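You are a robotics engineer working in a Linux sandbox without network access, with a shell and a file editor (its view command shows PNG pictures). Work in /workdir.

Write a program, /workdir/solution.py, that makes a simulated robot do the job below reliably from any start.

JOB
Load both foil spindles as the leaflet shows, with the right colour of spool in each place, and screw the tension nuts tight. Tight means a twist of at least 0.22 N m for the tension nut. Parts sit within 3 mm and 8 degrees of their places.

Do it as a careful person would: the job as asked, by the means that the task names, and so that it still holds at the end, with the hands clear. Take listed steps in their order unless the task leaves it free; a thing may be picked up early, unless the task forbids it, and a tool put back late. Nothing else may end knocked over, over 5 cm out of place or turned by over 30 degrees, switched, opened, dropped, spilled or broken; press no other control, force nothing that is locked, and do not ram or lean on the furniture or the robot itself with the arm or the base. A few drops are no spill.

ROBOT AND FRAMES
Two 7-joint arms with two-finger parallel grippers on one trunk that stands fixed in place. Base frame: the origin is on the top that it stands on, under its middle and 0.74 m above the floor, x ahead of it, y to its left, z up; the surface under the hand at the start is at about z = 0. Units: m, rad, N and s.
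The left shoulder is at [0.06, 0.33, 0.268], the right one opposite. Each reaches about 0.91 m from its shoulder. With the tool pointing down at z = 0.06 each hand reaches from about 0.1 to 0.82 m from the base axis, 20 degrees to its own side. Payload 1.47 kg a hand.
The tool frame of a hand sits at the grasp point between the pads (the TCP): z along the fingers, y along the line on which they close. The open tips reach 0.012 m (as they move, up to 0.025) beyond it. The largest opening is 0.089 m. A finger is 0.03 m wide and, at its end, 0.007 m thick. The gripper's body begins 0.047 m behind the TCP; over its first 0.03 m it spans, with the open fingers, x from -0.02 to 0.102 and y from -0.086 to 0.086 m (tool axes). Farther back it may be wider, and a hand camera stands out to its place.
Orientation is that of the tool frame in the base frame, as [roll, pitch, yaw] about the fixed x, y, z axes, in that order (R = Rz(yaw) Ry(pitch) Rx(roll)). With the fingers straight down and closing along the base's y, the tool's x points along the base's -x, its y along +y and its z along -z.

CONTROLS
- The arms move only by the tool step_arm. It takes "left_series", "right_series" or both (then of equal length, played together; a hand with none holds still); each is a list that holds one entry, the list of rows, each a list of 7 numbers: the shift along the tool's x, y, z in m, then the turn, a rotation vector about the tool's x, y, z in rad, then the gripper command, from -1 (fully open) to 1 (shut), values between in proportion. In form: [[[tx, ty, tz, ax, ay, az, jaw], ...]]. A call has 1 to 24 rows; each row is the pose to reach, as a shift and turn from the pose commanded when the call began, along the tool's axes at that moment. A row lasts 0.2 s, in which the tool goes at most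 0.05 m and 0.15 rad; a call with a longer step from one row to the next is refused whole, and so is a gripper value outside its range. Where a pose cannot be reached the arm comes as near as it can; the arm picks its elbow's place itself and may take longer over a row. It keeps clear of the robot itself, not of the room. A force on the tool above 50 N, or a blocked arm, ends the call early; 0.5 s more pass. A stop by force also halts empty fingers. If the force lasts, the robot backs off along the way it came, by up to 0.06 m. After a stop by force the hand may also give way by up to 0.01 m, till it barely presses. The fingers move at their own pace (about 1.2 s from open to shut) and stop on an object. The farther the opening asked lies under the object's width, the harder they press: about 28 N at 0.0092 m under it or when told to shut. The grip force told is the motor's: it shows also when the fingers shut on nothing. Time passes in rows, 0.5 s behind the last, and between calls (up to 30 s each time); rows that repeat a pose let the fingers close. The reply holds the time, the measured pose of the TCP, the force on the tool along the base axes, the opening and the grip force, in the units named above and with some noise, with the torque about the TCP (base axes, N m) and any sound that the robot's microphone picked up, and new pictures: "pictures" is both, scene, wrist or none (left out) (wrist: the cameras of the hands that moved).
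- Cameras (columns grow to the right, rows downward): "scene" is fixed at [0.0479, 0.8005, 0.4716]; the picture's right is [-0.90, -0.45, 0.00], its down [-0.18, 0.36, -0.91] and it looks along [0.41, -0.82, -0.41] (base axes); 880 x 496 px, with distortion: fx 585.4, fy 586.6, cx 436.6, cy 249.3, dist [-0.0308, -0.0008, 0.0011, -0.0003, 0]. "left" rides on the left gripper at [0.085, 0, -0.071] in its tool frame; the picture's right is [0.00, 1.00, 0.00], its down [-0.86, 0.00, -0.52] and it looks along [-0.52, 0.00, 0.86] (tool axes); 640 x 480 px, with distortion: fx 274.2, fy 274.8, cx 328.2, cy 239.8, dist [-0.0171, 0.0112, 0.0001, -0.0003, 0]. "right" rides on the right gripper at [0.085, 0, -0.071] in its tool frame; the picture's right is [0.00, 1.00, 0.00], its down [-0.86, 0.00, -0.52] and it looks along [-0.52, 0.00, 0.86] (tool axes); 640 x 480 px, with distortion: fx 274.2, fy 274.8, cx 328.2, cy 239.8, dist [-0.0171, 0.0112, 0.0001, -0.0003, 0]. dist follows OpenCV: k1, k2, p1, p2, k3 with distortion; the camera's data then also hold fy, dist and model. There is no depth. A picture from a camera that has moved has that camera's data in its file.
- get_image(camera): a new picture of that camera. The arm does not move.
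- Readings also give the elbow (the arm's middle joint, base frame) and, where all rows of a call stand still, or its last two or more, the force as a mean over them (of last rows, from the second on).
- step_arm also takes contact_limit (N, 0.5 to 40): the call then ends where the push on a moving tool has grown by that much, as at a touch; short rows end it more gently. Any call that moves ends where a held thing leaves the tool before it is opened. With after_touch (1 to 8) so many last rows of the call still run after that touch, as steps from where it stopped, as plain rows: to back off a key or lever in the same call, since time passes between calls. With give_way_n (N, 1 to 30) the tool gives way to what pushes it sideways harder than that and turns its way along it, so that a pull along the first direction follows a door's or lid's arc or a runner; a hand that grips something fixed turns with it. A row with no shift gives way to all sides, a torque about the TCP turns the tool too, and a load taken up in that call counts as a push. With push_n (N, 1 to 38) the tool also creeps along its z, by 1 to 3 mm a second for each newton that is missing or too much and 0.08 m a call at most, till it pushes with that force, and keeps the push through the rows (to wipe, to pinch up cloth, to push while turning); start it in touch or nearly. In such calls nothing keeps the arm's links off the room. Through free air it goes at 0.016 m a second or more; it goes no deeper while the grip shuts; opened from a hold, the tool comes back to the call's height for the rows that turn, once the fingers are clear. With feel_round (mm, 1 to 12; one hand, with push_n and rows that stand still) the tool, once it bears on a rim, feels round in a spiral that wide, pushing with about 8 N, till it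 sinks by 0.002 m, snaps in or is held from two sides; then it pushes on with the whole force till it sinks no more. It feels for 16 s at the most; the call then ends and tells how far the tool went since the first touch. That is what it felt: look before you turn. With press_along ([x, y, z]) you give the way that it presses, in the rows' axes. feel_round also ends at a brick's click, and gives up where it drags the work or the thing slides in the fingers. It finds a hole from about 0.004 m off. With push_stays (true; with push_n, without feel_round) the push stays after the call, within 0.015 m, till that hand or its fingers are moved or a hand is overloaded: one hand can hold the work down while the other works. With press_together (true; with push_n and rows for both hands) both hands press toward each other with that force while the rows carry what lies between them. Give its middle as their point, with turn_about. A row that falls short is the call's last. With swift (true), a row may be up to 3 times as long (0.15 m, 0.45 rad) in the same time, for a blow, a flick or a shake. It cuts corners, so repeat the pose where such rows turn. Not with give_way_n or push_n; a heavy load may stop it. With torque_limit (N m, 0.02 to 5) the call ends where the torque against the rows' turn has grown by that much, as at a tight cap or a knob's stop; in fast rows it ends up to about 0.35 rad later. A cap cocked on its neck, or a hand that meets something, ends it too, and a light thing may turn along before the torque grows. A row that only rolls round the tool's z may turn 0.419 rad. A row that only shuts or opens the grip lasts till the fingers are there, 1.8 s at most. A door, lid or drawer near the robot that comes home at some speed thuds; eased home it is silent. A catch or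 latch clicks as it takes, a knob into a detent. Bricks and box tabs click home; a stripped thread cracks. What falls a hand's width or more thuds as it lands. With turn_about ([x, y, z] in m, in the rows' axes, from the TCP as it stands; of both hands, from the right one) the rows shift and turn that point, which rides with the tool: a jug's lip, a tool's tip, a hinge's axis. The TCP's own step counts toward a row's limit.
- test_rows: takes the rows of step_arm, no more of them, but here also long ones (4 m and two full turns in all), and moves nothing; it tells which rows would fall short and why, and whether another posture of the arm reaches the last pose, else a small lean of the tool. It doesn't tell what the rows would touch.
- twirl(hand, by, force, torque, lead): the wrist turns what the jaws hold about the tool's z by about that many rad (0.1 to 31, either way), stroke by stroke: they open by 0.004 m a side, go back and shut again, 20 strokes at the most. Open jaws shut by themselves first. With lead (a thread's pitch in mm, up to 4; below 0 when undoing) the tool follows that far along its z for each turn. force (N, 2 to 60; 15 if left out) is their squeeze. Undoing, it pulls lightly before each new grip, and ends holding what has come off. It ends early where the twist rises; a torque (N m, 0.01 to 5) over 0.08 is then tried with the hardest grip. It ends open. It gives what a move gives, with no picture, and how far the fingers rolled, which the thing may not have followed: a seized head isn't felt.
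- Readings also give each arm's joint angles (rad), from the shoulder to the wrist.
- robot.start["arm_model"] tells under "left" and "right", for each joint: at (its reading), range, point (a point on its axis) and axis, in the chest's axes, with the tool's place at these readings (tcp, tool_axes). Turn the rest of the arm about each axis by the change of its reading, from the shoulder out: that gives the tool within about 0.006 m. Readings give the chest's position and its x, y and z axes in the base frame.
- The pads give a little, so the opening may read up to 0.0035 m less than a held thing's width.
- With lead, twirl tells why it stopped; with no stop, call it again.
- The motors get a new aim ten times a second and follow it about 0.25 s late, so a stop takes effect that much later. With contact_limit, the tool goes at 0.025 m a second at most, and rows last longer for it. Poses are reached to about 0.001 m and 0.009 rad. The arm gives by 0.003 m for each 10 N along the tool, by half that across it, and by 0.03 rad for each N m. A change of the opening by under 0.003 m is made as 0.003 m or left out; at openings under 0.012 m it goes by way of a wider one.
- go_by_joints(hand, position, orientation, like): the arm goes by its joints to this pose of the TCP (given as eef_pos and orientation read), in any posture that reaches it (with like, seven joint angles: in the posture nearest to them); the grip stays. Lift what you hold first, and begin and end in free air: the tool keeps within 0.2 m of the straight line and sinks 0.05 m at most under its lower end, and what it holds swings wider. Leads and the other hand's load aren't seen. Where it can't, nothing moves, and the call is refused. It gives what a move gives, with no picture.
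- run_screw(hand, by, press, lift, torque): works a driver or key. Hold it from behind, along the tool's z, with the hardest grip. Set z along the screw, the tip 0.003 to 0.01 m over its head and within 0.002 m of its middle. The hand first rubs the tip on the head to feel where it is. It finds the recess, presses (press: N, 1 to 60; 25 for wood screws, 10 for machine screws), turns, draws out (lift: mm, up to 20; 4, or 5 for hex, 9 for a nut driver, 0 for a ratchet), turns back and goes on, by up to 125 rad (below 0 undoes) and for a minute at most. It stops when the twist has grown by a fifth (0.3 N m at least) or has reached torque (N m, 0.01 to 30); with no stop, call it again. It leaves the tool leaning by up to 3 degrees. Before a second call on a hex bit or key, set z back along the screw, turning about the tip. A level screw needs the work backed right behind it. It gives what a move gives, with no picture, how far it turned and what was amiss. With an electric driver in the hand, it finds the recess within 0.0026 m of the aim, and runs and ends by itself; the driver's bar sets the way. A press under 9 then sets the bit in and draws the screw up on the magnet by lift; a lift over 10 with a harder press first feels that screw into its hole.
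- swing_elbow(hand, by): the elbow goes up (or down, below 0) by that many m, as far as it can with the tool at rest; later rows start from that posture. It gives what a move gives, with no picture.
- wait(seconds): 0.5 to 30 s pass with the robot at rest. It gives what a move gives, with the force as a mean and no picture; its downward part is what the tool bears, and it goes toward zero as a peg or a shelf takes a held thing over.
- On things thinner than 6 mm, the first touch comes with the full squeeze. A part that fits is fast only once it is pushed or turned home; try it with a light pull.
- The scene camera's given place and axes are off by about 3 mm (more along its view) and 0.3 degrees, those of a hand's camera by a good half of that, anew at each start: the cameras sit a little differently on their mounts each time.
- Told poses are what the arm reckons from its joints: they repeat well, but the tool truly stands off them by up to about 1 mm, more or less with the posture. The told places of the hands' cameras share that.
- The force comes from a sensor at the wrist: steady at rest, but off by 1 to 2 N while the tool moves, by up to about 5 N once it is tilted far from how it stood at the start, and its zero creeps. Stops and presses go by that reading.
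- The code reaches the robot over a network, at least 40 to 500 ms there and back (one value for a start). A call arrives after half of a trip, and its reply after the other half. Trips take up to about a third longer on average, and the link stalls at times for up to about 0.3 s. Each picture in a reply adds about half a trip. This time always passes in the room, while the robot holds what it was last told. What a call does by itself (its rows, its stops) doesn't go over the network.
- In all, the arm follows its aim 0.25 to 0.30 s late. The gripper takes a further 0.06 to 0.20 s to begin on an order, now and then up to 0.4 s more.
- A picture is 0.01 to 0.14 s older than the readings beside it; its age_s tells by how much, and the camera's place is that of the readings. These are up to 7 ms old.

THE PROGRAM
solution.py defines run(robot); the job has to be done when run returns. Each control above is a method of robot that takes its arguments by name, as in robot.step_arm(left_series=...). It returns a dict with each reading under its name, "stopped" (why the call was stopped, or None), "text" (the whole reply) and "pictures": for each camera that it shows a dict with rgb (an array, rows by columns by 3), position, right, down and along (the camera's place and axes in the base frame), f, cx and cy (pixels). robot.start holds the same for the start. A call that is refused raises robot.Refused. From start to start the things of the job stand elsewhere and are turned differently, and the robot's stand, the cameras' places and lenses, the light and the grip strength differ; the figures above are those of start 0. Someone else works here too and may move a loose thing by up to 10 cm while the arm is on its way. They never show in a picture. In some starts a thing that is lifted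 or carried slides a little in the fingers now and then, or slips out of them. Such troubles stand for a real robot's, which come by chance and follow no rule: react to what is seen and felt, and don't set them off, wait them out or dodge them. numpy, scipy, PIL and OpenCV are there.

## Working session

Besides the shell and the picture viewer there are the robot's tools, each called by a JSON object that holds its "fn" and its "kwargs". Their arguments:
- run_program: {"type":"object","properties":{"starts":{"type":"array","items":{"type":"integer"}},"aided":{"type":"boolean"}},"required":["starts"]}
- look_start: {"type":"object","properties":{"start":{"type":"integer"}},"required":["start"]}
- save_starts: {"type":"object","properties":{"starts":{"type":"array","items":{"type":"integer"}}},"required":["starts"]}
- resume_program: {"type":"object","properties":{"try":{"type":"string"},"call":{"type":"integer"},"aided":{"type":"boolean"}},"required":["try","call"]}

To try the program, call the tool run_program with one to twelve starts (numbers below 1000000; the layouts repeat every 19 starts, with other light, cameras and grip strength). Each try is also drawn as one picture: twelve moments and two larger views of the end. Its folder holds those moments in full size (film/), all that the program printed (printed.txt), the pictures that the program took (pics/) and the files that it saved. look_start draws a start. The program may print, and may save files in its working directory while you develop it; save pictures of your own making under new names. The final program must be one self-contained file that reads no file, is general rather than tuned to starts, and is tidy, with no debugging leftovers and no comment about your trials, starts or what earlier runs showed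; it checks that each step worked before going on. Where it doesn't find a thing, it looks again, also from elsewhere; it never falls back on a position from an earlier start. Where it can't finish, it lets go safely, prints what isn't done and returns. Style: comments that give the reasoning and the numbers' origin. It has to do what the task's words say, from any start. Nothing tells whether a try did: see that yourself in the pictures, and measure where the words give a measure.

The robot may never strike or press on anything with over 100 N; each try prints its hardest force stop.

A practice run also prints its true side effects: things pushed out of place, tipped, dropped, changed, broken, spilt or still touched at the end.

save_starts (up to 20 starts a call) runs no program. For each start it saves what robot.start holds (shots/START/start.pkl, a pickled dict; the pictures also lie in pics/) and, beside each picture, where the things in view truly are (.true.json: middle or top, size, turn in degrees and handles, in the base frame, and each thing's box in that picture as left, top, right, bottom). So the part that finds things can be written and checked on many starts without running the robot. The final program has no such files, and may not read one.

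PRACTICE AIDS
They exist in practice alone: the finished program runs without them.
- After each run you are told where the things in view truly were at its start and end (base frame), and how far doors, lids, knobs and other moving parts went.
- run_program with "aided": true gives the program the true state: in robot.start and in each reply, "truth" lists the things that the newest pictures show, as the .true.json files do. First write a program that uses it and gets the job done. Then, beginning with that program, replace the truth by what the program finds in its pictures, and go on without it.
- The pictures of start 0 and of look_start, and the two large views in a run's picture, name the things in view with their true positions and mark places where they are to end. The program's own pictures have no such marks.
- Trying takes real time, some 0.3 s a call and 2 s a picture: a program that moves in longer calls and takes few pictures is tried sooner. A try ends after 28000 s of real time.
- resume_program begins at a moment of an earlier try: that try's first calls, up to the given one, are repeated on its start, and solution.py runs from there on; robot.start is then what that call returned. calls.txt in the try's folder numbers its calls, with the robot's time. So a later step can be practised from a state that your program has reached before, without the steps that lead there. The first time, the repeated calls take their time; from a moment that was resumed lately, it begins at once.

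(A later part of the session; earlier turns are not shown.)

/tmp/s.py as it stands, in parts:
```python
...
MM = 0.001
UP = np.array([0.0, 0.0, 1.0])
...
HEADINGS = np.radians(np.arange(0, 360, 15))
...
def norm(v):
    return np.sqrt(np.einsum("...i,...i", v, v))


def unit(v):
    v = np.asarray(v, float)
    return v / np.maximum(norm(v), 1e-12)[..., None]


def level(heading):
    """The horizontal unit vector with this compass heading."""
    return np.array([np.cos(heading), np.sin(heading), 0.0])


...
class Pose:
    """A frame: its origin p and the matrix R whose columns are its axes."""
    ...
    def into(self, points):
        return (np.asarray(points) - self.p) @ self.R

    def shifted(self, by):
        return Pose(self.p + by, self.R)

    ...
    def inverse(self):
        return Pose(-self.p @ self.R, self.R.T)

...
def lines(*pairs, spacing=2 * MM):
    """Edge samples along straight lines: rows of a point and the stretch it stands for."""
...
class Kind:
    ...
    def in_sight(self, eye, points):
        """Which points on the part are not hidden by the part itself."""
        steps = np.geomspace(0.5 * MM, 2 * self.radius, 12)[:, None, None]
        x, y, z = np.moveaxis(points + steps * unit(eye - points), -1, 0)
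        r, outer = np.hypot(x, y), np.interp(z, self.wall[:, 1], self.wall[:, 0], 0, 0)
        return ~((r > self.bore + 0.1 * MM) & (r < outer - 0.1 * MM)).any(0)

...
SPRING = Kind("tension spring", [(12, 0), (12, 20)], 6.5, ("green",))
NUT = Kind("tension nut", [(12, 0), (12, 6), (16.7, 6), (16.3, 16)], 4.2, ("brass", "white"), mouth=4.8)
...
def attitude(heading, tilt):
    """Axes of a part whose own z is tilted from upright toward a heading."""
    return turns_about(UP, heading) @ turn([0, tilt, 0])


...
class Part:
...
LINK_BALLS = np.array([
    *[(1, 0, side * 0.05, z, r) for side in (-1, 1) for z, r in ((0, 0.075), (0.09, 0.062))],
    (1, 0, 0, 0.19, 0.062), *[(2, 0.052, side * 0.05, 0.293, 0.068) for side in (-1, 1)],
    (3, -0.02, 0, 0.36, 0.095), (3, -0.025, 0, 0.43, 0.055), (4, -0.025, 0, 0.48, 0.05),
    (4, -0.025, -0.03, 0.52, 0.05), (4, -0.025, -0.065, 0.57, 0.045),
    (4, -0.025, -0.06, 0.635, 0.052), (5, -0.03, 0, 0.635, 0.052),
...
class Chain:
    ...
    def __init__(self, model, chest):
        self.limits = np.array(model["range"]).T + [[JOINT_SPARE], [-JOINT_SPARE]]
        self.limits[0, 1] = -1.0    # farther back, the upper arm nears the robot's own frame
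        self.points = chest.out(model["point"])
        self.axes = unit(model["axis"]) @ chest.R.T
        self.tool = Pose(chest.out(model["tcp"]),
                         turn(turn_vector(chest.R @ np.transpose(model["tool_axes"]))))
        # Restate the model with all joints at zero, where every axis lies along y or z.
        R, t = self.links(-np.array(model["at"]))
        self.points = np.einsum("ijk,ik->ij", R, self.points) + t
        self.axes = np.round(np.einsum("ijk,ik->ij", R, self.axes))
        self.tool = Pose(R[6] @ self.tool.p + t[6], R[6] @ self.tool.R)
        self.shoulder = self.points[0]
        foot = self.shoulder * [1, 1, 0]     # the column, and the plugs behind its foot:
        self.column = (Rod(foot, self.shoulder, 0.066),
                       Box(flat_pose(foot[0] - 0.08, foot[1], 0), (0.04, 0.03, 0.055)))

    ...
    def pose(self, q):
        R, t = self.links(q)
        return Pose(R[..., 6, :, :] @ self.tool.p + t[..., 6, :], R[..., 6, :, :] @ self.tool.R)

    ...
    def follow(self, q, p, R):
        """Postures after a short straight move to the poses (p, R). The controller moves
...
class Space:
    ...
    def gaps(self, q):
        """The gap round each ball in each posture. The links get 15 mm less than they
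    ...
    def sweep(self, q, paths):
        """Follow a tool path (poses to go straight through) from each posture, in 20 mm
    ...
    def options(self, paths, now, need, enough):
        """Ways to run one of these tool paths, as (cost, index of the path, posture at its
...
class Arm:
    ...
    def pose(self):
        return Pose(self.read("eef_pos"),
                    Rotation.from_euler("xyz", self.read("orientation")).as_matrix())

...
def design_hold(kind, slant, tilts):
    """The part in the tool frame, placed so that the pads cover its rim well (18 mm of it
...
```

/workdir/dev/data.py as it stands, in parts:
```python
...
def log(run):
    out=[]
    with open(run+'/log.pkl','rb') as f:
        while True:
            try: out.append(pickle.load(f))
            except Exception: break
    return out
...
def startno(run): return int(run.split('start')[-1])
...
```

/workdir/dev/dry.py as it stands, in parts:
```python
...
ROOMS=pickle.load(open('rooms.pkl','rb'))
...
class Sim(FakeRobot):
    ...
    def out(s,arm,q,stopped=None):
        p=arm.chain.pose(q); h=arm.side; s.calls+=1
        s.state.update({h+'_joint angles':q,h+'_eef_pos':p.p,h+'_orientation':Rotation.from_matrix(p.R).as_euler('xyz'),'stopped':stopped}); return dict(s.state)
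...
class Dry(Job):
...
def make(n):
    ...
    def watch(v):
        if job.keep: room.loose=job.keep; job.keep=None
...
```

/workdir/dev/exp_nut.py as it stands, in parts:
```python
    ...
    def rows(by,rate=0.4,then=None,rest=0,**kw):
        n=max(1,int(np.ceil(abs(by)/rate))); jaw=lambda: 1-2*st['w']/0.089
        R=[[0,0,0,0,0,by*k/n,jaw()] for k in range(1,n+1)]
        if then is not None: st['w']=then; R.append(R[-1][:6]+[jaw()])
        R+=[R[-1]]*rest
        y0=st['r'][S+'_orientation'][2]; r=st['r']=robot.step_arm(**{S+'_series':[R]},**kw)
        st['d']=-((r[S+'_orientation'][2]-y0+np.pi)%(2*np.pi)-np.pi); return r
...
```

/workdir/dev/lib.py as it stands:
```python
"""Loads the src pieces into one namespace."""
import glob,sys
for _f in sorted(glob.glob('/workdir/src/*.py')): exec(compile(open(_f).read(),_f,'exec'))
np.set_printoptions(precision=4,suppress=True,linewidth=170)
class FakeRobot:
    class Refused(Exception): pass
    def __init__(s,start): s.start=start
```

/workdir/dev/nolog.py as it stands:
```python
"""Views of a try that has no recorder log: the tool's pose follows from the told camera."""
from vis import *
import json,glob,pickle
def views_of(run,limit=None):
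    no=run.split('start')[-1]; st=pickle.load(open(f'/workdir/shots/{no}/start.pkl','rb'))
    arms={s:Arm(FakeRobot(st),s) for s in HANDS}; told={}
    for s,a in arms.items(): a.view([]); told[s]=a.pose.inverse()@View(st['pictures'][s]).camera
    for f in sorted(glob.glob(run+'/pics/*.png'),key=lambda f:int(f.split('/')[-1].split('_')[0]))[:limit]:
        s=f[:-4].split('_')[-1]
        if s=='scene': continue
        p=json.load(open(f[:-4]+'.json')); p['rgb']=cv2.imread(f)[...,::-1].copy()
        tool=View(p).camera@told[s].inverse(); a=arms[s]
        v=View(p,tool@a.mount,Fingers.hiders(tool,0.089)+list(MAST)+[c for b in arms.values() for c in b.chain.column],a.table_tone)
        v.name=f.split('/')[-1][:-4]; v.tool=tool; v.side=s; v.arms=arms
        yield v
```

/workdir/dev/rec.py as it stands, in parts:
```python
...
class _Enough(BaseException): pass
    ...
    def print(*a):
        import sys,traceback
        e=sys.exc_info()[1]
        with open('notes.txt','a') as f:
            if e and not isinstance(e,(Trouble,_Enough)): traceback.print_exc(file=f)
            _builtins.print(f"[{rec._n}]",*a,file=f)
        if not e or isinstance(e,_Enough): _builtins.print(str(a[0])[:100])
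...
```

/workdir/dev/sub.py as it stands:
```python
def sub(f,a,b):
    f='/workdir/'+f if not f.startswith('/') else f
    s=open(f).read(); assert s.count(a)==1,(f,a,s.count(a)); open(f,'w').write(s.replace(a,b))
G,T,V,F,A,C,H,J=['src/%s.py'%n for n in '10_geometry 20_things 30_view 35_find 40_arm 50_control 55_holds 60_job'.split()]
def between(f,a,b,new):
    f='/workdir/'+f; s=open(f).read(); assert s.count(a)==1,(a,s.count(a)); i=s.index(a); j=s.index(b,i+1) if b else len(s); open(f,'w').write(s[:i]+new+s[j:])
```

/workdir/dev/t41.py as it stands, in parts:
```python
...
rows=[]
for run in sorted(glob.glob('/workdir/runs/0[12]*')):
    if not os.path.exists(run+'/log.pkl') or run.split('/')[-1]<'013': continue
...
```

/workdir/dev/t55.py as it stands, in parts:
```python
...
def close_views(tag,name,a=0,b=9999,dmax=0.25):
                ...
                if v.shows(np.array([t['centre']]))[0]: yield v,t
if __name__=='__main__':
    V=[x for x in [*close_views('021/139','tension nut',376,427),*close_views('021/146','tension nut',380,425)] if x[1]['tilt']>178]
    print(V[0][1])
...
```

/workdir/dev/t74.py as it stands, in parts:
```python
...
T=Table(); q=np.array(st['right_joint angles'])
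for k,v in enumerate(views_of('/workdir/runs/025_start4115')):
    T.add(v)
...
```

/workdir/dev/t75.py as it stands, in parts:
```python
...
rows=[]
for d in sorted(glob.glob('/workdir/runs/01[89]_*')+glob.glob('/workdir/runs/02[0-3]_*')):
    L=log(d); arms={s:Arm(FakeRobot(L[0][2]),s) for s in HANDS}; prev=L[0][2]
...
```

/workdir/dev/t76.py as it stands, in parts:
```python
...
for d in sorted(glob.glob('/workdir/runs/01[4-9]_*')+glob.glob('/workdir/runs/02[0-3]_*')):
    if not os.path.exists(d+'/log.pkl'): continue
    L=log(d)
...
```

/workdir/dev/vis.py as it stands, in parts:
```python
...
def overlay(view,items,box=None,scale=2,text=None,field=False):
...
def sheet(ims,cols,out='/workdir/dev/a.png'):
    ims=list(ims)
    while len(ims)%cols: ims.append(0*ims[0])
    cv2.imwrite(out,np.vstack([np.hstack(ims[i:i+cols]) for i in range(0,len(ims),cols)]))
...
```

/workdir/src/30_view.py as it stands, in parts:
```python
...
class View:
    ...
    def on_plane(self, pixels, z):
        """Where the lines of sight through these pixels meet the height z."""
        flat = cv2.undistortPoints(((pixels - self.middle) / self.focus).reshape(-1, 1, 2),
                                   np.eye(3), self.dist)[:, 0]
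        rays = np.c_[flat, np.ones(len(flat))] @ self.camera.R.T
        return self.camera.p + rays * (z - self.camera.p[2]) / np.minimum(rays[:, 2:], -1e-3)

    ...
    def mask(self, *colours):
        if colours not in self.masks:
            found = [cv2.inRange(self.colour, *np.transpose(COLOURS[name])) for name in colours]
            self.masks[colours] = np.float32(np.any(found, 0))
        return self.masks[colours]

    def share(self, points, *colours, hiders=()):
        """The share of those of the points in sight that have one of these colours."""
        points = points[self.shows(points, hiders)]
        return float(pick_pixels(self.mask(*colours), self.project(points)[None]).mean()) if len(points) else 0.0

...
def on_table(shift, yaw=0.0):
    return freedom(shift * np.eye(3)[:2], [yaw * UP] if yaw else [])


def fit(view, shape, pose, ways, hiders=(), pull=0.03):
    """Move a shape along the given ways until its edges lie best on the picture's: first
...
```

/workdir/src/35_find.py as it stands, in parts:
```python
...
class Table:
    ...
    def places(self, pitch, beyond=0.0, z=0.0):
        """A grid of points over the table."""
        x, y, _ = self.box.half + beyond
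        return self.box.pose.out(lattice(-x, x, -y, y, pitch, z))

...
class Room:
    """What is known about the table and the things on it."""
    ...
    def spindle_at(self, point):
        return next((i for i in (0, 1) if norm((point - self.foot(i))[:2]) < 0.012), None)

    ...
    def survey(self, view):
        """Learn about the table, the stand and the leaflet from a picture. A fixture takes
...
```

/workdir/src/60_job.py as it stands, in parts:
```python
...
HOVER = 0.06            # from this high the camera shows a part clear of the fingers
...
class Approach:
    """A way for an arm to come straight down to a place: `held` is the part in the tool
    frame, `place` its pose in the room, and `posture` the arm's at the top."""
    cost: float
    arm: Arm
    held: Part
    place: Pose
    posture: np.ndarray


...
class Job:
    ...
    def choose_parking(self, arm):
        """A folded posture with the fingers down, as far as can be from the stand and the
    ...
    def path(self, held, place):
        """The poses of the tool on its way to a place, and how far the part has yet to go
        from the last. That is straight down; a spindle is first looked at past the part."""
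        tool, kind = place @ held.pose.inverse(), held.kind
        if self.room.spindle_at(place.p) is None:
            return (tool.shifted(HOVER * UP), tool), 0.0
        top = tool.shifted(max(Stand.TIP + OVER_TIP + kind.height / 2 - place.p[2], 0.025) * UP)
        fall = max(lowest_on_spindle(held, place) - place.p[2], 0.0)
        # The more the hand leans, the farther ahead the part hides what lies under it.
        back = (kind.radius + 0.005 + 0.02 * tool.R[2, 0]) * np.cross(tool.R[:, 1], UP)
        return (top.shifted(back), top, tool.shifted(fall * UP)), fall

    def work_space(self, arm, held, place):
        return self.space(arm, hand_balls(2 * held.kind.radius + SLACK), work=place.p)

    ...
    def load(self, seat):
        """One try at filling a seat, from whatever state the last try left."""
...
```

```bash
cd /workdir/dev && cat t55.py dryall.sh; sed -n 1,60p dry.py | cut -c1-200; nproc; cat > t78.py <<'E'
from nolog import *
class Knurled(Kind):
    def edges(self,eye):
        ribs=lines(*[self.radius*level(a)+np.outer(self.rim+[MM,-MM],UP) for a in np.arange(self.n)*2*np.pi/self.n])
        return np.r_[super().edges(eye),ribs[self.in_sight(eye,ribs[:,:3])]]
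def mk(n):
    K=Knurled("tension nut", [(12, 0), (12, 6), (16.7, 6), (16.3, 16)], 4.2, ("brass", "white"), mouth=4.8); K.n=n; return K
def tshare(v,K,m): return v.share(m.pose.out(K.skin[K.in_sight(m.pose.into(v.camera.p),K.skin)]),'table'),v.share(m.pose.out(K.skin[K.in_sight(m.pose.into(v.camera.p),K.skin)]),*K.colours,'gold')
if __name__=='__main__':
  for run,names in (('91476','470 477 486 497 507 509 513 515'),('166570','388 396 403 427 429')):
    for v in views_of('/workdir/runs/025_start'+run):
      if v.name[:3] in names.split():
        h=np.cross(v.tool.R[:,1],UP); h=np.arctan2(h[1],h[0])
        px=np.argwhere(v.mask('brass','white')[260:350,290:370])[:,::-1].mean(0)+[290,260]
        c=v.on_plane(px[None],0.0167)[0]; o=v.name
        for K in (NUT,mk(13),mk(31)):
          o+=' ||'
          for dh in (0,np.pi):
            m=fit(v,K,Pose(c,attitude(h+dh,np.pi/2)),on_table(0.012,0.2))
            o+=' s%.2f a%3.0f t%.2f c%.2f d%.0f |'%(m.score,m.agreement,*tshare(v,K,m),norm(m.pose.p-c)*1e3)
        print(o)
E
python3 t78.py
```

```text
from show import *
import data
def close_views(tag,name,a=0,b=9999,dmax=0.25):
    run=glob.glob('/workdir/runs/'+tag.replace('/','_start'))[0]; S=shots(run)
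    st=dict(log(run)[0][2]); st['pictures']={s[1]:pic(s) for s in S if s[0]==0}
    arms={h:Arm(FakeRobot(st),h) for h in HANDS}
    for h in HANDS: arms[h].view([])
    for s in S:
        if a<=s[0]<=b:
            for t in [t for t in s[3].get('truth') or [] if t['name']==name and norm(np.subtract(t['centre'],s[2]['position']))<dmax]:
                arm=arms[s[1]]; arm.reply={**s[3],'pictures':{s[1]:pic(s)}}; v=arm.view([]); v.n=s[0]; v.tool=arm.pose; v.width=arm.width
                if v.shows(np.array([t['centre']]))[0]: yield v,t
if __name__=='__main__':
    V=[x for x in [*close_views('021/139','tension nut',376,427),*close_views('021/146','tension nut',380,425)] if x[1]['tilt']>178]
    print(V[0][1])
    for r in (12,12.5,13,13.5):
      for h in (5,6,7):
        k=Kind('n',[(r,0),(r,h),(16.7,h),(16.3,16)],4.2,("brass","white"),mouth=4.8)
        M=[fit(v,k,Pose(np.array(t['centre']),attitude(0,np.pi)),on_table(0.004)) for v,t in V]
        print(r,h,np.mean([m.score for m in M]).round(3))
    k=Kind('n',[(13,0),(13,6),(16.7,6),(16.3,16)],4.2,("brass","white"),mouth=4.8)
    sheet([around(v,[(k,fit(v,k,Pose(np.array(t['centre']),attitude(0,np.pi)),on_table(0.004)).pose)],size=300) for v,t in V[::3][:8]],4)
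cd /workdir/dev; (python3 dry.py 20 21 22 23 24 25 26 27 28 30 > /tmp/d1 2>&1 & python3 dry.py 29 31 32 33 34 35 36 37 38 > /tmp/d2 2>&1; wait); cat /tmp/d1 /tmp/d2 | grep -v 'Both spindles' | uniq -c | sed 's/putting the //; s/ on the / /; s/ spindle:/:/; s/\.\.\.\.\. //' | cut -c6-260
"""Kinematic dry run of the planner on the stored rooms (no pictures)."""
import os; os.environ['OMP_NUM_THREADS']=os.environ['OPENBLAS_NUM_THREADS']='1'
import lib,pickle,time,sys
from vis import *
from data import *
lib.TRIES=5
import traceback,builtins
def _print(*a):
    e=sys.exc_info()[1]
    if e and not isinstance(e,Trouble): traceback.print_exc(file=sys.stdout)
    builtins.print('.....',*a)
lib.print=_print
ROOMS=pickle.load(open('rooms.pkl','rb'))
lib.fit=lib.fit_part=lambda view,kind,pose,*a,**k: Match(pose,0.6,1,100)
class Sim(FakeRobot):
    def setup(s,job): s.job=job; s.state=dict(s.start); s.state['pictures']={}; s.t=0; s.turned=0; s.calls=0
    def out(s,arm,q,stopped=None):
        p=arm.chain.pose(q); h=arm.side; s.calls+=1
        s.state.update({h+'_joint angles':q,h+'_eef_pos':p.p,h+'_orientation':Rotation.from_matrix(p.R).as_euler('xyz'),'stopped':stopped}); return dict(s.state)
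    def go_by_joints(s,hand,position,orientation,like):
        arm=s.job.arms[hand=='right']; s.t+=1.5+np.abs(arm.joints-like).max()*0.7; return s.out(arm,np.array(like))
    def wait(s,seconds): s.t+=seconds; return dict(s.state)
    def step_arm(s,left_series=None,right_series=None,torque_limit=None,**kw):
        arm=s.job.arms[left_series is None]; q=arm.joints[None]; s.t+=0.9; last=0
        for row in (left_series or right_series)[0]:
            T=arm.aim@Pose(np.array(row[:3]),turn(row[3:6])); s.t+=0.2
            for _ in range(2): q,ok=arm.chain.follow(q,T.p[None],T.R[None])
            w=(1-row[6])/2*MAX_OPENING
            if w<1e-6: w=2*s.job.kind.radius
            s.state[arm.side+'_gripper_width']=w
            if torque_limit:
                s.turned+=row[5]-last; last=row[5]
                if s.turned>38.5 and row[5]>0: return s.out(arm,q[0],'the torque grew')
        return s.out(arm,q[0])
class Dry(Job):
    def look(s,arm): return None
    def search(s,*a,**k): pass
    def find_tip(s,v,sp): return s.room.foot(sp)
    def survey_from(s,arm): pass
    def load(s,seat):
        s.kind=seat.kind; s.robot.turned=0; return super().load(seat)
    def pick(s,a):
        s.note('^',a); super().pick(a)
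    def thread(s,a,seat): s.note('v',a); return super().thread(a,seat)
    def approach_nut(s,*a):
        a=super().approach_nut(*a); s.note('N',a); return a
    def note(s,t,a):
        lean=np.degrees(np.arcsin((a.place@a.held.pose.inverse()).R[2,0]))
        s.line+=(f" {a.arm.side[0]}{lean:.0f}/{a.cost:.1f} " if a.cost>1.5 or abs(lean-40)>1 else a.arm.side[0]) if t=='^' else f" N{a.cost:.1f}" if t=='N' else ''
def make(n):
    d=ROOMS[n]; sim=Sim(log(d['run'])[0][2]); job=Dry(sim); sim.setup(job); room=job.room; job.line=''; job.keep=None
    room.table.box=Box(Pose(*d['table'][:2]),d['table'][2])
    room.fixtures={k:Match(Pose(*f)) for k,f in zip((Stand,Leaflet),d['fix'])}
    room.loose=[Part(KINDS[k],Pose(p,R),e) for k,p,R,e in d['parts']]
    for p in true_parts(n%19):
        if all(norm(p.pose.p-o.pose.p)>0.02 for o in room.loose):
            if p.kind is GOLD: p.kind=SILVER
            room.loose.append(p)
    def watch(v):
        if job.keep: room.loose=job.keep; job.keep=None
2
470_left || s0.32 a 88 t0.08 c0.54 d0 | s0.27 a 87 t0.39 c0.43 d6 | || s0.37 a134 t0.08 c0.55 d0 | s0.32 a134 t0.38 c0.43 d6 | || s0.40 a196 t0.10 c0.52 d0 | s0.37 a198 t0.39 c0.44 d6 |
477_left || s0.31 a 84 t0.08 c0.59 d1 | s0.26 a 87 t0.40 c0.45 d6 | || s0.35 a130 t0.08 c0.61 d0 | s0.31 a131 t0.40 c0.45 d6 | || s0.39 a194 t0.08 c0.60 d1 | s0.36 a198 t0.39 c0.46 d6 |
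486_right || s0.29 a 77 t0.13 c0.69 d1 | s0.34 a108 t0.56 c0.44 d6 | || s0.37 a131 t0.09 c0.74 d1 | s0.40 a160 t0.55 c0.45 d6 | || s0.42 a201 t0.11 c0.70 d1 | s0.44 a233 t0.56 c0.44 d6 |
497_left || s0.31 a 86 t0.08 c0.47 d0 | s0.27 a 88 t0.40 c0.41 d6 | || s0.36 a133 t0.08 c0.49 d0 | s0.31 a129 t0.40 c0.39 d6 | || s0.40 a198 t0.08 c0.47 d0 | s0.37 a202 t0.40 c0.41 d6 |
507_right || s0.33 a 87 t0.14 c0.73 d1 | s0.37 a116 t0.56 c0.44 d6 | || s0.38 a137 t0.14 c0.74 d2 | s0.41 a163 t0.56 c0.44 d6 | || s0.43 a204 t0.16 c0.71 d1 | s0.45 a235 t0.58 c0.42 d6 |
509_right || s0.24 a 95 t0.27 c0.28 d8 | s0.26 a122 t0.12 c0.29 d7 | || s0.35 a186 t0.04 c0.40 d2 | s0.33 a192 t0.10 c0.27 d7 | || s0.40 a284 t0.05 c0.40 d3 | s0.36 a283 t0.14 c0.25 d7 |
513_right || s0.28 a 76 t0.09 c0.72 d0 | s0.31 a 97 t0.51 c0.48 d6 | || s0.37 a131 t0.08 c0.73 d1 | s0.38 a151 t0.52 c0.46 d6 | || s0.40 a192 t0.09 c0.73 d1 | s0.40 a213 t0.52 c0.46 d6 |
515_right || s0.23 a 93 t0.14 c0.30 d6 | s0.26 a118 t0.16 c0.23 d7 | || s0.35 a180 t0.12 c0.38 d2 | s0.33 a190 t0.13 c0.25 d7 | || s0.36 a257 t0.04 c0.40 d2 | s0.34 a261 t0.07 c0.25 d7 |
388_right || s0.34 a 94 t0.07 c0.48 d1 | s0.28 a 92 t0.36 c0.25 d7 | || s0.37 a138 t0.11 c0.44 d1 | s0.30 a127 t0.29 c0.32 d7 | || s0.39 a191 t0.10 c0.46 d1 | s0.35 a192 t0.33 c0.32 d7 |
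396_right || s0.35 a 98 t0.06 c0.48 d1 | s0.27 a 91 t0.28 c0.33 d7 | || s0.38 a141 t0.10 c0.46 d1 | s0.30 a127 t0.33 c0.34 d7 | || s0.40 a198 t0.07 c0.47 d2 | s0.31 a171 t0.36 c0.29 d7 |
403_right || s0.36 a 99 t0.07 c0.49 d1 | s0.29 a 96 t0.30 c0.32 d7 | || s0.37 a136 t0.08 c0.48 d1 | s0.31 a130 t0.29 c0.33 d7 | || s0.38 a191 t0.11 c0.45 d1 | s0.36 a197 t0.30 c0.32 d7 |
427_right || s0.33 a 90 t0.06 c0.56 d0 | s0.31 a 99 t0.40 c0.43 d6 | || s0.37 a133 t0.05 c0.60 d0 | s0.36 a143 t0.38 c0.46 d6 | || s0.39 a191 t0.08 c0.57 d0 | s0.39 a206 t0.39 c0.45 d5 |
429_right || s0.32 a131 t0.07 c0.42 d2 | s0.22 a106 t0.32 c0.11 d10 | || s0.35 a187 t0.07 c0.43 d2 | s0.24 a145 t0.08 c0.30 d7 | || s0.36 a260 t0.07 c0.43 d2 | s0.28 a223 t0.09 c0.29 d7 |
```

```bash
cd /workdir/dev && cat > t79.py <<'E'
import os; os.environ['OMP_NUM_THREADS']=os.environ['OPENBLAS_NUM_THREADS']='1'
from t55 import *
from t78 import mk,tshare
K2=mk(13); rows=[]
tags=[d.split('/')[-1].replace('_start','/') for d in sorted(glob.glob('/workdir/runs/01[89]_*')+glob.glob('/workdir/runs/02[1-3]_*'))][int(sys.argv[1])::2]
for tag in tags:
    for v,t in close_views(tag,'tension nut',dmax=0.62):
        if 4<t['tilt']<176: continue
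        P=np.array(t['centre']); tl=np.pi*(t['tilt']>90)
        if P[2]<0.02 and norm(v.camera.p-P)>0.2 and v.tool.p[2]<0.3 and v.n%3: continue
        row=[t['tilt']>90,norm(v.camera.p-P),np.degrees(np.arccos(unit(v.camera.p-P)[2])),P[2],v.width]
        for k in (NUT,K2):
            a,b=[fit(v,k,Pose(P,attitude(0,x)),on_table(0.008)) for x in (tl,np.pi-tl)]
            row+=[a.score,norm(a.pose.p-P),a.agreement,b.agreement,tshare(v,k,a)[0],tshare(v,k,b)[0],a.evidence,b.evidence]
        if a.seen>0.7: rows.append(row)
np.save('/tmp/nut'+sys.argv[1],np.array(rows))
E
(python3 t79.py 0 & python3 t79.py 1; wait); cat > t80.py <<'E'
import numpy as np
np.set_printoptions(precision=2,suppress=True,linewidth=200)
R=np.r_[np.load('/tmp/nut0.npy'),np.load('/tmp/nut1.npy')]; R=R[np.maximum(R[:,5],R[:,13])>0.2]
for up in (0,1):
  for d0,d1 in ((0,.15),(.15,.25),(.25,.45),(.45,.62)):
    for a0,a1 in ((0,15),(15,45),(45,100)):
        S=R[(R[:,0]==up)&(R[:,1]>d0)&(R[:,1]<=d1)&(R[:,2]>=a0)&(R[:,2]<a1)]
        if len(S)<3: continue
        o='%s d%.2f a%d n%d'%('FLIP' if up else 'up',d1,a1,len(S))
        for k in (5,13):
            o+=' || s%s e%s wrong %d/%d/%d'%(np.percentile(S[:,k],[3,50]),1e3*np.percentile(S[:,k+1],[50,97]),(S[:,k+3]>S[:,k+2]).sum(),(S[:,k+3]*(1-S[:,k+5])>S[:,k+2]*(1-S[:,k+4])).sum(),(S[:,k+7]>S[:,k+6]).sum())
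        print(o)
E
python3 t80.py
```

```text
up d0.15 a15 n131 || s[0.43 0.6 ] e[0.5  1.42] wrong 2/9/0 || s[0.41 0.58] e[0.5  1.38] wrong 3/11/0
up d0.15 a45 n46 || s[0.36 0.54] e[0.66 1.37] wrong 0/0/0 || s[0.33 0.5 ] e[0.65 1.39] wrong 0/0/0
up d0.15 a100 n7 || s[0.31 0.35] e[0.71 2.49] wrong 0/0/0 || s[0.32 0.33] e[0.8  2.81] wrong 0/0/0
up d0.25 a15 n48 || s[0.54 0.68] e[0.53 1.42] wrong 0/5/0 || s[0.52 0.66] e[0.53 1.43] wrong 0/6/0
up d0.25 a45 n66 || s[0.4 0.6] e[0.72 1.69] wrong 0/0/0 || s[0.36 0.52] e[0.73 1.73] wrong 0/0/0
up d0.25 a100 n24 || s[0.3  0.47] e[1.01 2.78] wrong 0/0/0 || s[0.29 0.42] e[0.93 2.69] wrong 0/0/0
up d0.45 a15 n34 || s[0.62 0.71] e[0.93 2.21] wrong 0/15/0 || s[0.58 0.69] e[0.94 2.23] wrong 0/14/0
up d0.45 a45 n91 || s[0.5  0.61] e[1.03 2.19] wrong 8/18/0 || s[0.44 0.55] e[0.99 2.19] wrong 5/14/0
up d0.45 a100 n17 || s[0.41 0.52] e[1.3  3.66] wrong 0/0/0 || s[0.35 0.43] e[1.3  3.79] wrong 0/0/0
up d0.62 a45 n96 || s[0.51 0.58] e[1.24 3.4 ] wrong 18/28/0 || s[0.43 0.51] e[1.21 3.4 ] wrong 10/20/0
up d0.62 a100 n33 || s[0.41 0.53] e[1.9  6.81] wrong 0/1/0 || s[0.33 0.44] e[1.9  7.04] wrong 1/1/0
FLIP d0.15 a15 n15 || s[0.43 0.47] e[0.49 1.23] wrong 0/0/0 || s[0.42 0.48] e[0.5 1.2] wrong 0/0/0
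FLIP d0.15 a45 n15 || s[0.37 0.41] e[0.48 0.88] wrong 0/0/0 || s[0.34 0.39] e[0.52 0.9 ] wrong 0/0/0
FLIP d0.25 a15 n10 || s[0.45 0.55] e[0.53 1.11] wrong 0/0/1 || s[0.45 0.55] e[0.56 1.04] wrong 0/0/1
FLIP d0.25 a45 n7 || s[0.39 0.41] e[0.61 0.69] wrong 0/0/0 || s[0.37 0.39] e[0.56 0.73] wrong 0/0/0
FLIP d0.45 a15 n5 || s[0.5  0.52] e[0.66 1.4 ] wrong 1/1/1 || s[0.49 0.51] e[0.75 1.48] wrong 1/1/1
FLIP d0.45 a45 n16 || s[0.43 0.5 ] e[1.07 1.73] wrong 0/0/0 || s[0.4  0.47] e[1.09 1.75] wrong 0/0/0
FLIP d0.45 a100 n4 || s[0.36 0.44] e[0.57 0.63] wrong 0/0/0 || s[0.34 0.39] e[0.58 0.76] wrong 0/0/0
FLIP d0.62 a45 n7 || s[0.45 0.49] e[1.69 2.84] wrong 0/0/0 || s[0.43 0.46] e[1.61 2.75] wrong 0/0/0
```

```bash
cd /workdir/dev && sed -n 60,90p dry.py | cut -c1-200; cat > t81.py <<'E'
from nolog import *
room=Room(); g=np.array([-0.134,-0.015,0.01]); ims=[]
for v in views_of('/workdir/runs/025_start91476'):
    n=int(v.name[:3])
    if n>372: break
    if v.tool.p[2]>0.25: room.survey(v)
    if v.tool.p[2]>0.25 or 0.08<v.tool.p[2]<0.13: room.watch(v)
    if n<20 or n>325:
        near=[(p.kind.name,p.pose.p.round(4).tolist(),round(p.evidence)) for p in room.loose if norm(p.pose.p-g)<0.15]
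        print(v.name,v.tool.p.round(3),'lean %.0f'%np.degrees(np.arcsin(v.tool.R[2,0])),near,room.table.box.pose.p.round(2)[:2],room.table.box.half.round(2)[:2])
        if n>325: ims.append(overlay(v,[],None,0.6,v.name))
sheet(ims,5)
E
python3 t81.py
```

```text
        if job.keep: room.loose=job.keep; job.keep=None
    room.watch=watch; room.measure_stand=lambda v:True
    return sim,job
if __name__=='__main__':
  for n in map(int,sys.argv[1:]):
    sim,job=make(n); t=time.time(); print('==',n,n%19); job.run(); print(job.line,'| cpu %.0f sim %.0f calls %d'%(time.time()-t,sim.t,sim.calls),flush=True)
000_left [0.418 0.199 0.268] lean 0 [] [0.39 0.19] [0.28 0.26]
000_right [ 0.363 -0.148  0.353] lean -0 [] [0.34 0.06] [0.34 0.39]
002_right [0.051 0.081 0.34 ] lean 19 [] [0.25 0.04] [0.4  0.46]
005_right [ 0.233 -0.089  0.34 ] lean 34 [('brake disc', [-0.0271, -0.1117, 0.005], 61), ('end cone', [-0.1389, -0.1084, 0.011], 74)] [ 0.19 -0.02] [0.4  0.56]
010_right [-0.235 -0.1    0.34 ] lean 21 [('brake disc', [-0.0271, -0.1117, 0.005], 61), ('end cone', [-0.1391, -0.108, 0.011], 75), ('tension spring', [-0.1342, -0.0141, 0.01], 46)] [ 0.15 -0.06] [0.4  0.61]
019_right [-0.064 -0.531  0.34 ] lean 8 [('brake disc', [-0.0271, -0.1117, 0.005], 61), ('end cone', [-0.1391, -0.108, 0.011], 75), ('tension spring', [-0.1342, -0.0141, 0.01], 46)] [ 0.15 -0.06] [0.4  0.61]
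329_right [-0.274 -0.215  0.34 ] lean 7 [('tension spring', [-0.1315, -0.0132, 0.01], 123)] [ 0.15 -0.06] [0.4  0.61]
333_left [0.089 0.053 0.34 ] lean 17 [('tension spring', [-0.1315, -0.0132, 0.01], 123)] [ 0.15 -0.06] [0.4  0.61]
344_right [-0.266 -0.037  0.341] lean 20 [('tension spring', [-0.1315, -0.0132, 0.01], 123)] [ 0.15 -0.06] [0.4  0.61]
350_right [-0.151 -0.012  0.088] lean 58 [('tension spring', [-0.1337, -0.0121, 0.01], 147)] [ 0.15 -0.06] [0.4  0.61]
352_right [-0.152 -0.012  0.028] lean 58 [('tension spring', [-0.1337, -0.0121, 0.01], 147)] [ 0.15 -0.06] [0.4  0.61]
366_right [ 0.2   -0.119  0.212] lean 58 [('tension spring', [-0.1337, -0.0121, 0.01], 147)] [ 0.15 -0.06] [0.4  0.61]
371_right [ 0.191 -0.152  0.163] lean 58 [('tension spring', [-0.1337, -0.0121, 0.01], 147)] [ 0.15 -0.06] [0.4  0.61]
```

View /workdir/dev/a.png

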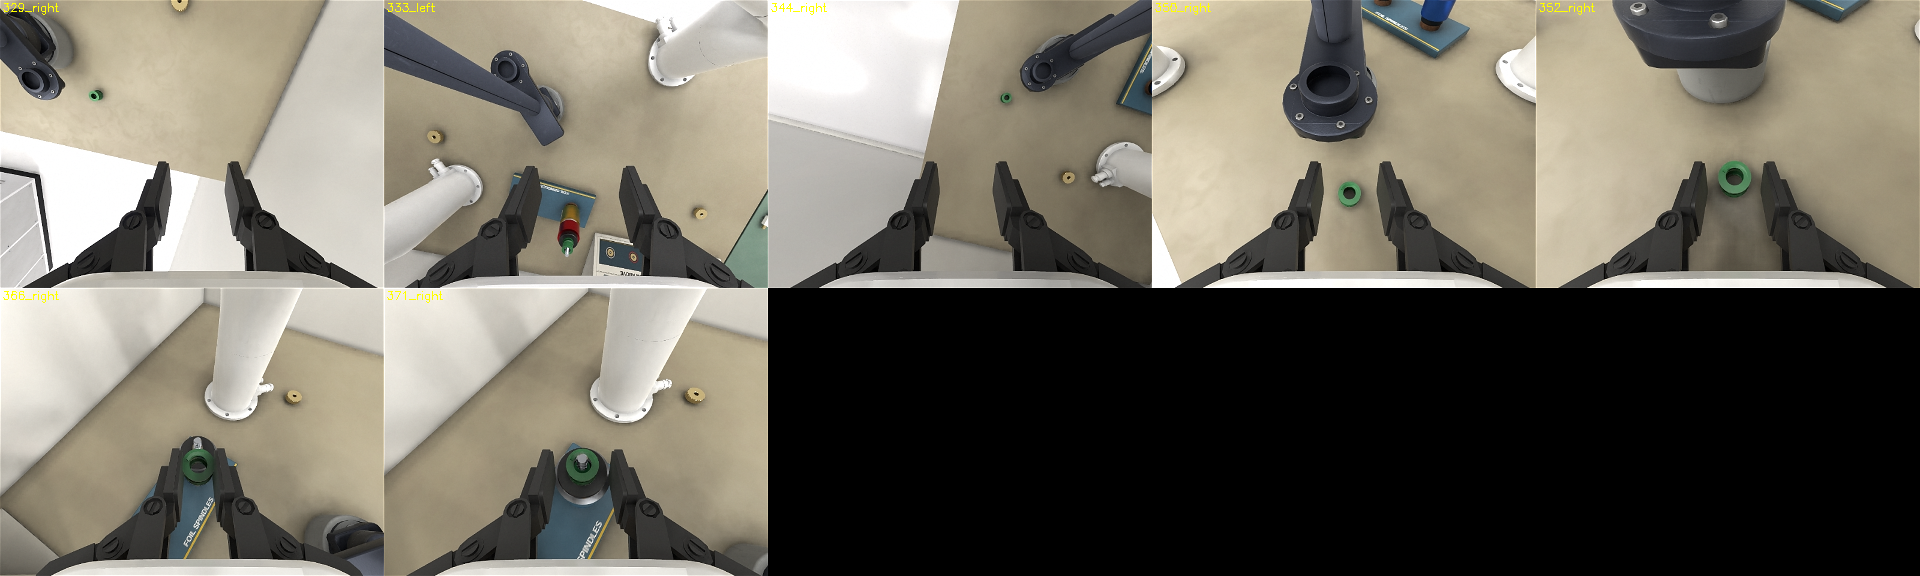

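```bash
cd /workdir/dev && cat > t82.py <<'E'
from dry import *
n=[k for k in ROOMS if k%19==91476%19][0]
sim,job=make(n); job.parking={a:job.choose_parking(a) for a in job.arms}; room=job.room
room.loose=[p for p in room.loose if p.kind is NUT]
for x in (-0.138,-0.134,-0.131,-0.128,-0.125):
    part=Part(SPRING,Pose(np.array([x,-0.014,0.01]),np.eye(3))); o='%.3f'%x
    for lean in (49,54,58,61):
        held=design_hold(SPRING,np.radians(lean),(0,0)); places=[Pose(part.pose.p,attitude(h,0)) for h in HEADINGS]
        paths=[job.path(held,p)[0] for p in places]; o+=' | %d:'%lean
        for arm in job.arms:
            sp=job.work_space(arm,held,places[0]); op=sp.options(paths,arm.joints,-0.02,0.016)
            if not op: o+=' -'; continue
            l=sp.sweep(np.array([k[2] for k in op]),[paths[k[1]] for k in op]); k=l.argmax()
            q,_=arm.chain.follow(op[k][2][None],paths[op[k][1]][1].p[None],paths[op[k][1]][1].R[None]); g=sp.gaps(q)[0]; b=g.argmin()-len(LINK_BALLS)
            o+=' %.1f h%d q2 %.2f %s'%(l[k]*1e3,op[k][1]*15,op[k][2][1],(sp.hand[b,:3]*1e3).round().astype(int).tolist() if b>=0 else b+len(LINK_BALLS))
    print(o)
E
python3 t82.py
```

```text
-0.138 | 49: 0.4 h0 q2 0.47 7 2.0 h0 q2 0.95 5 | 54: 2.9 h0 q2 0.54 7 2.9 h0 q2 1.03 5 | 58: 3.8 h0 q2 0.60 7 3.8 h0 q2 0.57 [94, 6, -74] | 61: 4.3 h0 q2 0.65 [-46, -9, -90] 4.3 h0 q2 0.60 [-46, 9, -90]
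-0.134 | 49: 0.0 h0 q2 1.00 6 0.0 h0 q2 0.94 5 | 54: 0.9 h0 q2 0.53 7 0.9 h0 q2 1.02 5 | 58: 1.8 h0 q2 0.59 7 1.8 h0 q2 0.56 [94, 6, -74] | 61: 2.3 h0 q2 0.64 [-46, -9, -90] 2.3 h0 q2 0.59 [-46, 9, -90]
-0.131 | 49: -1.5 h0 q2 0.46 7 -1.5 h0 q2 0.93 5 | 54: -0.6 h0 q2 0.53 7 -0.6 h0 q2 1.01 5 | 58: 0.3 h0 q2 0.59 7 0.3 h0 q2 0.55 [94, 6, -74] | 61: 0.8 h0 q2 0.63 [-46, -9, -90] 0.8 h0 q2 0.58 [-46, 9, -90]
-0.128 | 49: -3.0 h15 q2 0.56 7 -3.0 h15 q2 0.68 [94, 6, -74] | 54: -2.1 h0 q2 0.52 7 -2.1 h0 q2 1.00 5 | 58: -1.2 h0 q2 0.58 7 -1.2 h0 q2 1.07 12 | 61: -0.7 h0 q2 0.63 [-46, -9, -90] -0.7 h0 q2 0.58 [-46, 9, -90]
-0.125 | 49: -3.0 h15 q2 0.55 7 -3.0 h15 q2 0.67 [94, 6, -74] | 54: -2.7 h15 q2 0.63 7 -2.7 h15 q2 0.76 [94, 6, -74] | 58: -2.5 h15 q2 0.69 7 -2.5 h15 q2 0.83 [94, 6, -74] | 61: -2.2 h0 q2 0.62 7 -2.2 h0 q2 0.57 [-46, 9, -90]
```

```bash
cd /workdir/dev && cat > t83.py <<'E'
from show import *
seen={}
for d in sorted(glob.glob('/workdir/runs/0[12]*')):
    if not os.path.exists(d+'/log.pkl'): continue
    n=startno(d); L=log(d)[:25]; P=[]
    for _,_,r in L:
        for t in r.get('truth') or []:
            c=np.array(t['centre'])
            if norm(c[:2])<0.165 and c[2]<0.03 and all(norm(c-p)>0.01 for _,p in P): P.append((t['name'][:9],c))
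    if P: seen.setdefault(n%19,{})[n]=sorted((a,(p[:2]*1e3).round().astype(int).tolist()) for a,p in P)
for k in sorted(seen):
    for n,P in list(seen[k].items())[-4:]: print(k,n,str(P).replace("'",""))
E
python3 t83.py
```

```text
1 39 [(double co, [22, -120])]
1 77 [(double co, [22, -120])]
1 96 [(double co, [22, -120])]
1 153 [(double co, [22, -120])]
2 21 [(end cone, [159, 43])]
2 78 [(end cone, [159, 43])]
2 116 [(end cone, [159, 43])]
2 135 [(end cone, [159, 43])]
3 22 [(double co, [122, 94]), (end cone, [144, -28])]
3 41 [(double co, [122, 94]), (end cone, [144, -28])]
3 98 [(double co, [122, 94]), (end cone, [144, -28])]
3 155 [(double co, [122, 94]), (end cone, [144, -28])]
5 24 [(double co, [134, -42])]
5 43 [(double co, [134, -42])]
5 119 [(double co, [134, -42])]
5 138 [(double co, [134, -42])]
7 26 [(tension s, [92, -42])]
10 48 [(brake dis, [-26, -112]), (brake dis, [137, -78]), (end cone, [62, 84]), (tension s, [-134, -15])]
10 86 [(brake dis, [-26, -112]), (brake dis, [137, -78]), (end cone, [62, 84]), (tension s, [-134, -15])]
10 105 [(brake dis, [-26, -112]), (brake dis, [137, -78]), (end cone, [62, 84]), (tension s, [-134, -15])]
10 162 [(brake dis, [-26, -112]), (brake dis, [137, -78]), (end cone, [62, 84]), (tension s, [-134, -15])]
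```

```bash
cd /workdir/dev && python3 - <<'E'
from sub import *
sub(J,'''        """The poses of the tool on its way to a place, and how far the part has yet to go
        from the last. That is straight down; a spindle is first looked at past the part."""
        tool, kind = place @ held.pose.inverse(), held.kind
        if self.room.spindle_at(place.p) is None:
            return (tool.shifted(HOVER * UP), tool), 0.0
''','''        """The poses of the tool on its way down to a place, and how far the part has yet to
        go from the last. A spindle is first looked at past the part."""
        tool, kind = place @ held.pose.inverse(), held.kind
        lean, backward = tool.R[2, 0], np.cross(tool.R[:, 1], UP)
        if self.room.spindle_at(place.p) is None:
            # Leaning its farthest, the hand comes in at a slant and so reaches under things.
            return (tool.shifted(HOVER * UP + 0.025 * (lean > 0.8) * backward), tool), 0.0
''')
sub(J,'''        back = (kind.radius + 0.005 + 0.02 * tool.R[2, 0]) * np.cross(tool.R[:, 1], UP)
''','''        back = (kind.radius + 0.005 + 0.02 * lean) * backward
''')
sub(J,'"""A way for an arm to come straight down to a place: `held` is the part in the tool\n    frame, `place`','"""A way for an arm to come down to a place: `held` is the part in the tool frame,\n    `place`')
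sub(A,'''        self.limits[0, 1] = -1.0    # farther back, the upper arm nears the robot's own frame
''','''        # Farther back the upper arm nears the robot's own frame, and go_by_joints would
        # take another posture, by a way that was not checked against the room.
        self.limits[0, 1] = -0.84
''')
E
python3 t82.py; grep -n "within_limits\|\.limits" ../src/*.py
```

```text
-0.138 | 49: 0.4 h0 q2 0.47 7 2.0 h0 q2 0.95 5 | 54: 9.9 h15 q2 0.72 7 12.9 h0 q2 0.89 [94, 6, -74] | 58: 13.7 h0 q2 0.66 7 13.7 h0 q2 0.62 [94, 6, -74] | 61: 14.1 h0 q2 0.70 [-46, -9, -90] 14.1 h0 q2 0.65 [-46, -9, -90]
-0.134 | 49: 0.0 h0 q2 1.00 6 0.0 h0 q2 0.94 5 | 54: 8.1 h15 q2 0.71 7 11.0 h0 q2 0.88 [94, 6, -74] | 58: 11.8 h0 q2 0.65 7 11.8 h0 q2 0.61 [94, 6, -74] | 61: 12.2 h0 q2 0.69 [-46, -9, -90] 12.2 h0 q2 0.64 [-46, -9, -90]
-0.131 | 49: -1.5 h0 q2 0.46 7 -1.5 h0 q2 0.93 5 | 54: 7.0 h0 q2 0.58 7 9.6 h0 q2 0.87 [94, 6, -74] | 58: 10.4 h0 q2 0.64 7 10.4 h0 q2 0.60 [94, 6, -74] | 61: 10.7 h0 q2 0.69 [-46, -9, -90] 10.7 h0 q2 0.64 [-46, -9, -90]
-0.128 | 49: -3.0 h15 q2 0.56 7 -3.0 h15 q2 0.68 [94, 6, -74] | 54: 6.4 h0 q2 0.57 7 8.2 h0 q2 0.87 [94, 6, -74] | 58: 8.9 h0 q2 0.63 7 8.9 h0 q2 0.60 [94, 6, -74] | 61: 9.3 h0 q2 0.68 7 9.3 h0 q2 0.63 [-46, -9, -90]
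-0.125 | 49: -3.0 h15 q2 0.55 7 -3.0 h15 q2 0.67 [94, 6, -74] | 54: 5.9 h0 q2 0.57 7 6.9 h0 q2 0.86 [94, 6, -74] | 58: 7.6 h0 q2 0.63 7 7.6 h0 q2 0.92 [94, 6, -74] | 61: 7.9 h0 q2 0.67 7 7.9 h0 q2 0.62 [-46, -9, -90]
../src/40_arm.py:61:        self.limits = np.array(model["range"]).T + [[JOINT_SPARE], [-JOINT_SPARE]]
../src/40_arm.py:64:        self.limits[0, 1] = -0.84
../src/40_arm.py:108:    def within_limits(self, q):
../src/40_arm.py:109:        return ((q > self.limits[0]) & (q < self.limits[1])).all(-1)
../src/40_arm.py:119:        q7 = np.arange(*self.limits[:, 6], 0.06)
../src/40_arm.py:139:            return q[self.within_limits(q)]
../src/40_arm.py:164:        return q, (norm(miss) < 2 * MM) & self.within_limits(q) & (np.abs(q - start).max(1) < 0.3)
../src/40_arm.py:170:        spare = np.minimum(q - self.limits[0], self.limits[1] - q)
../src/40_arm.py:308:            aims = np.clip(aims, *self.chain.limits)
```

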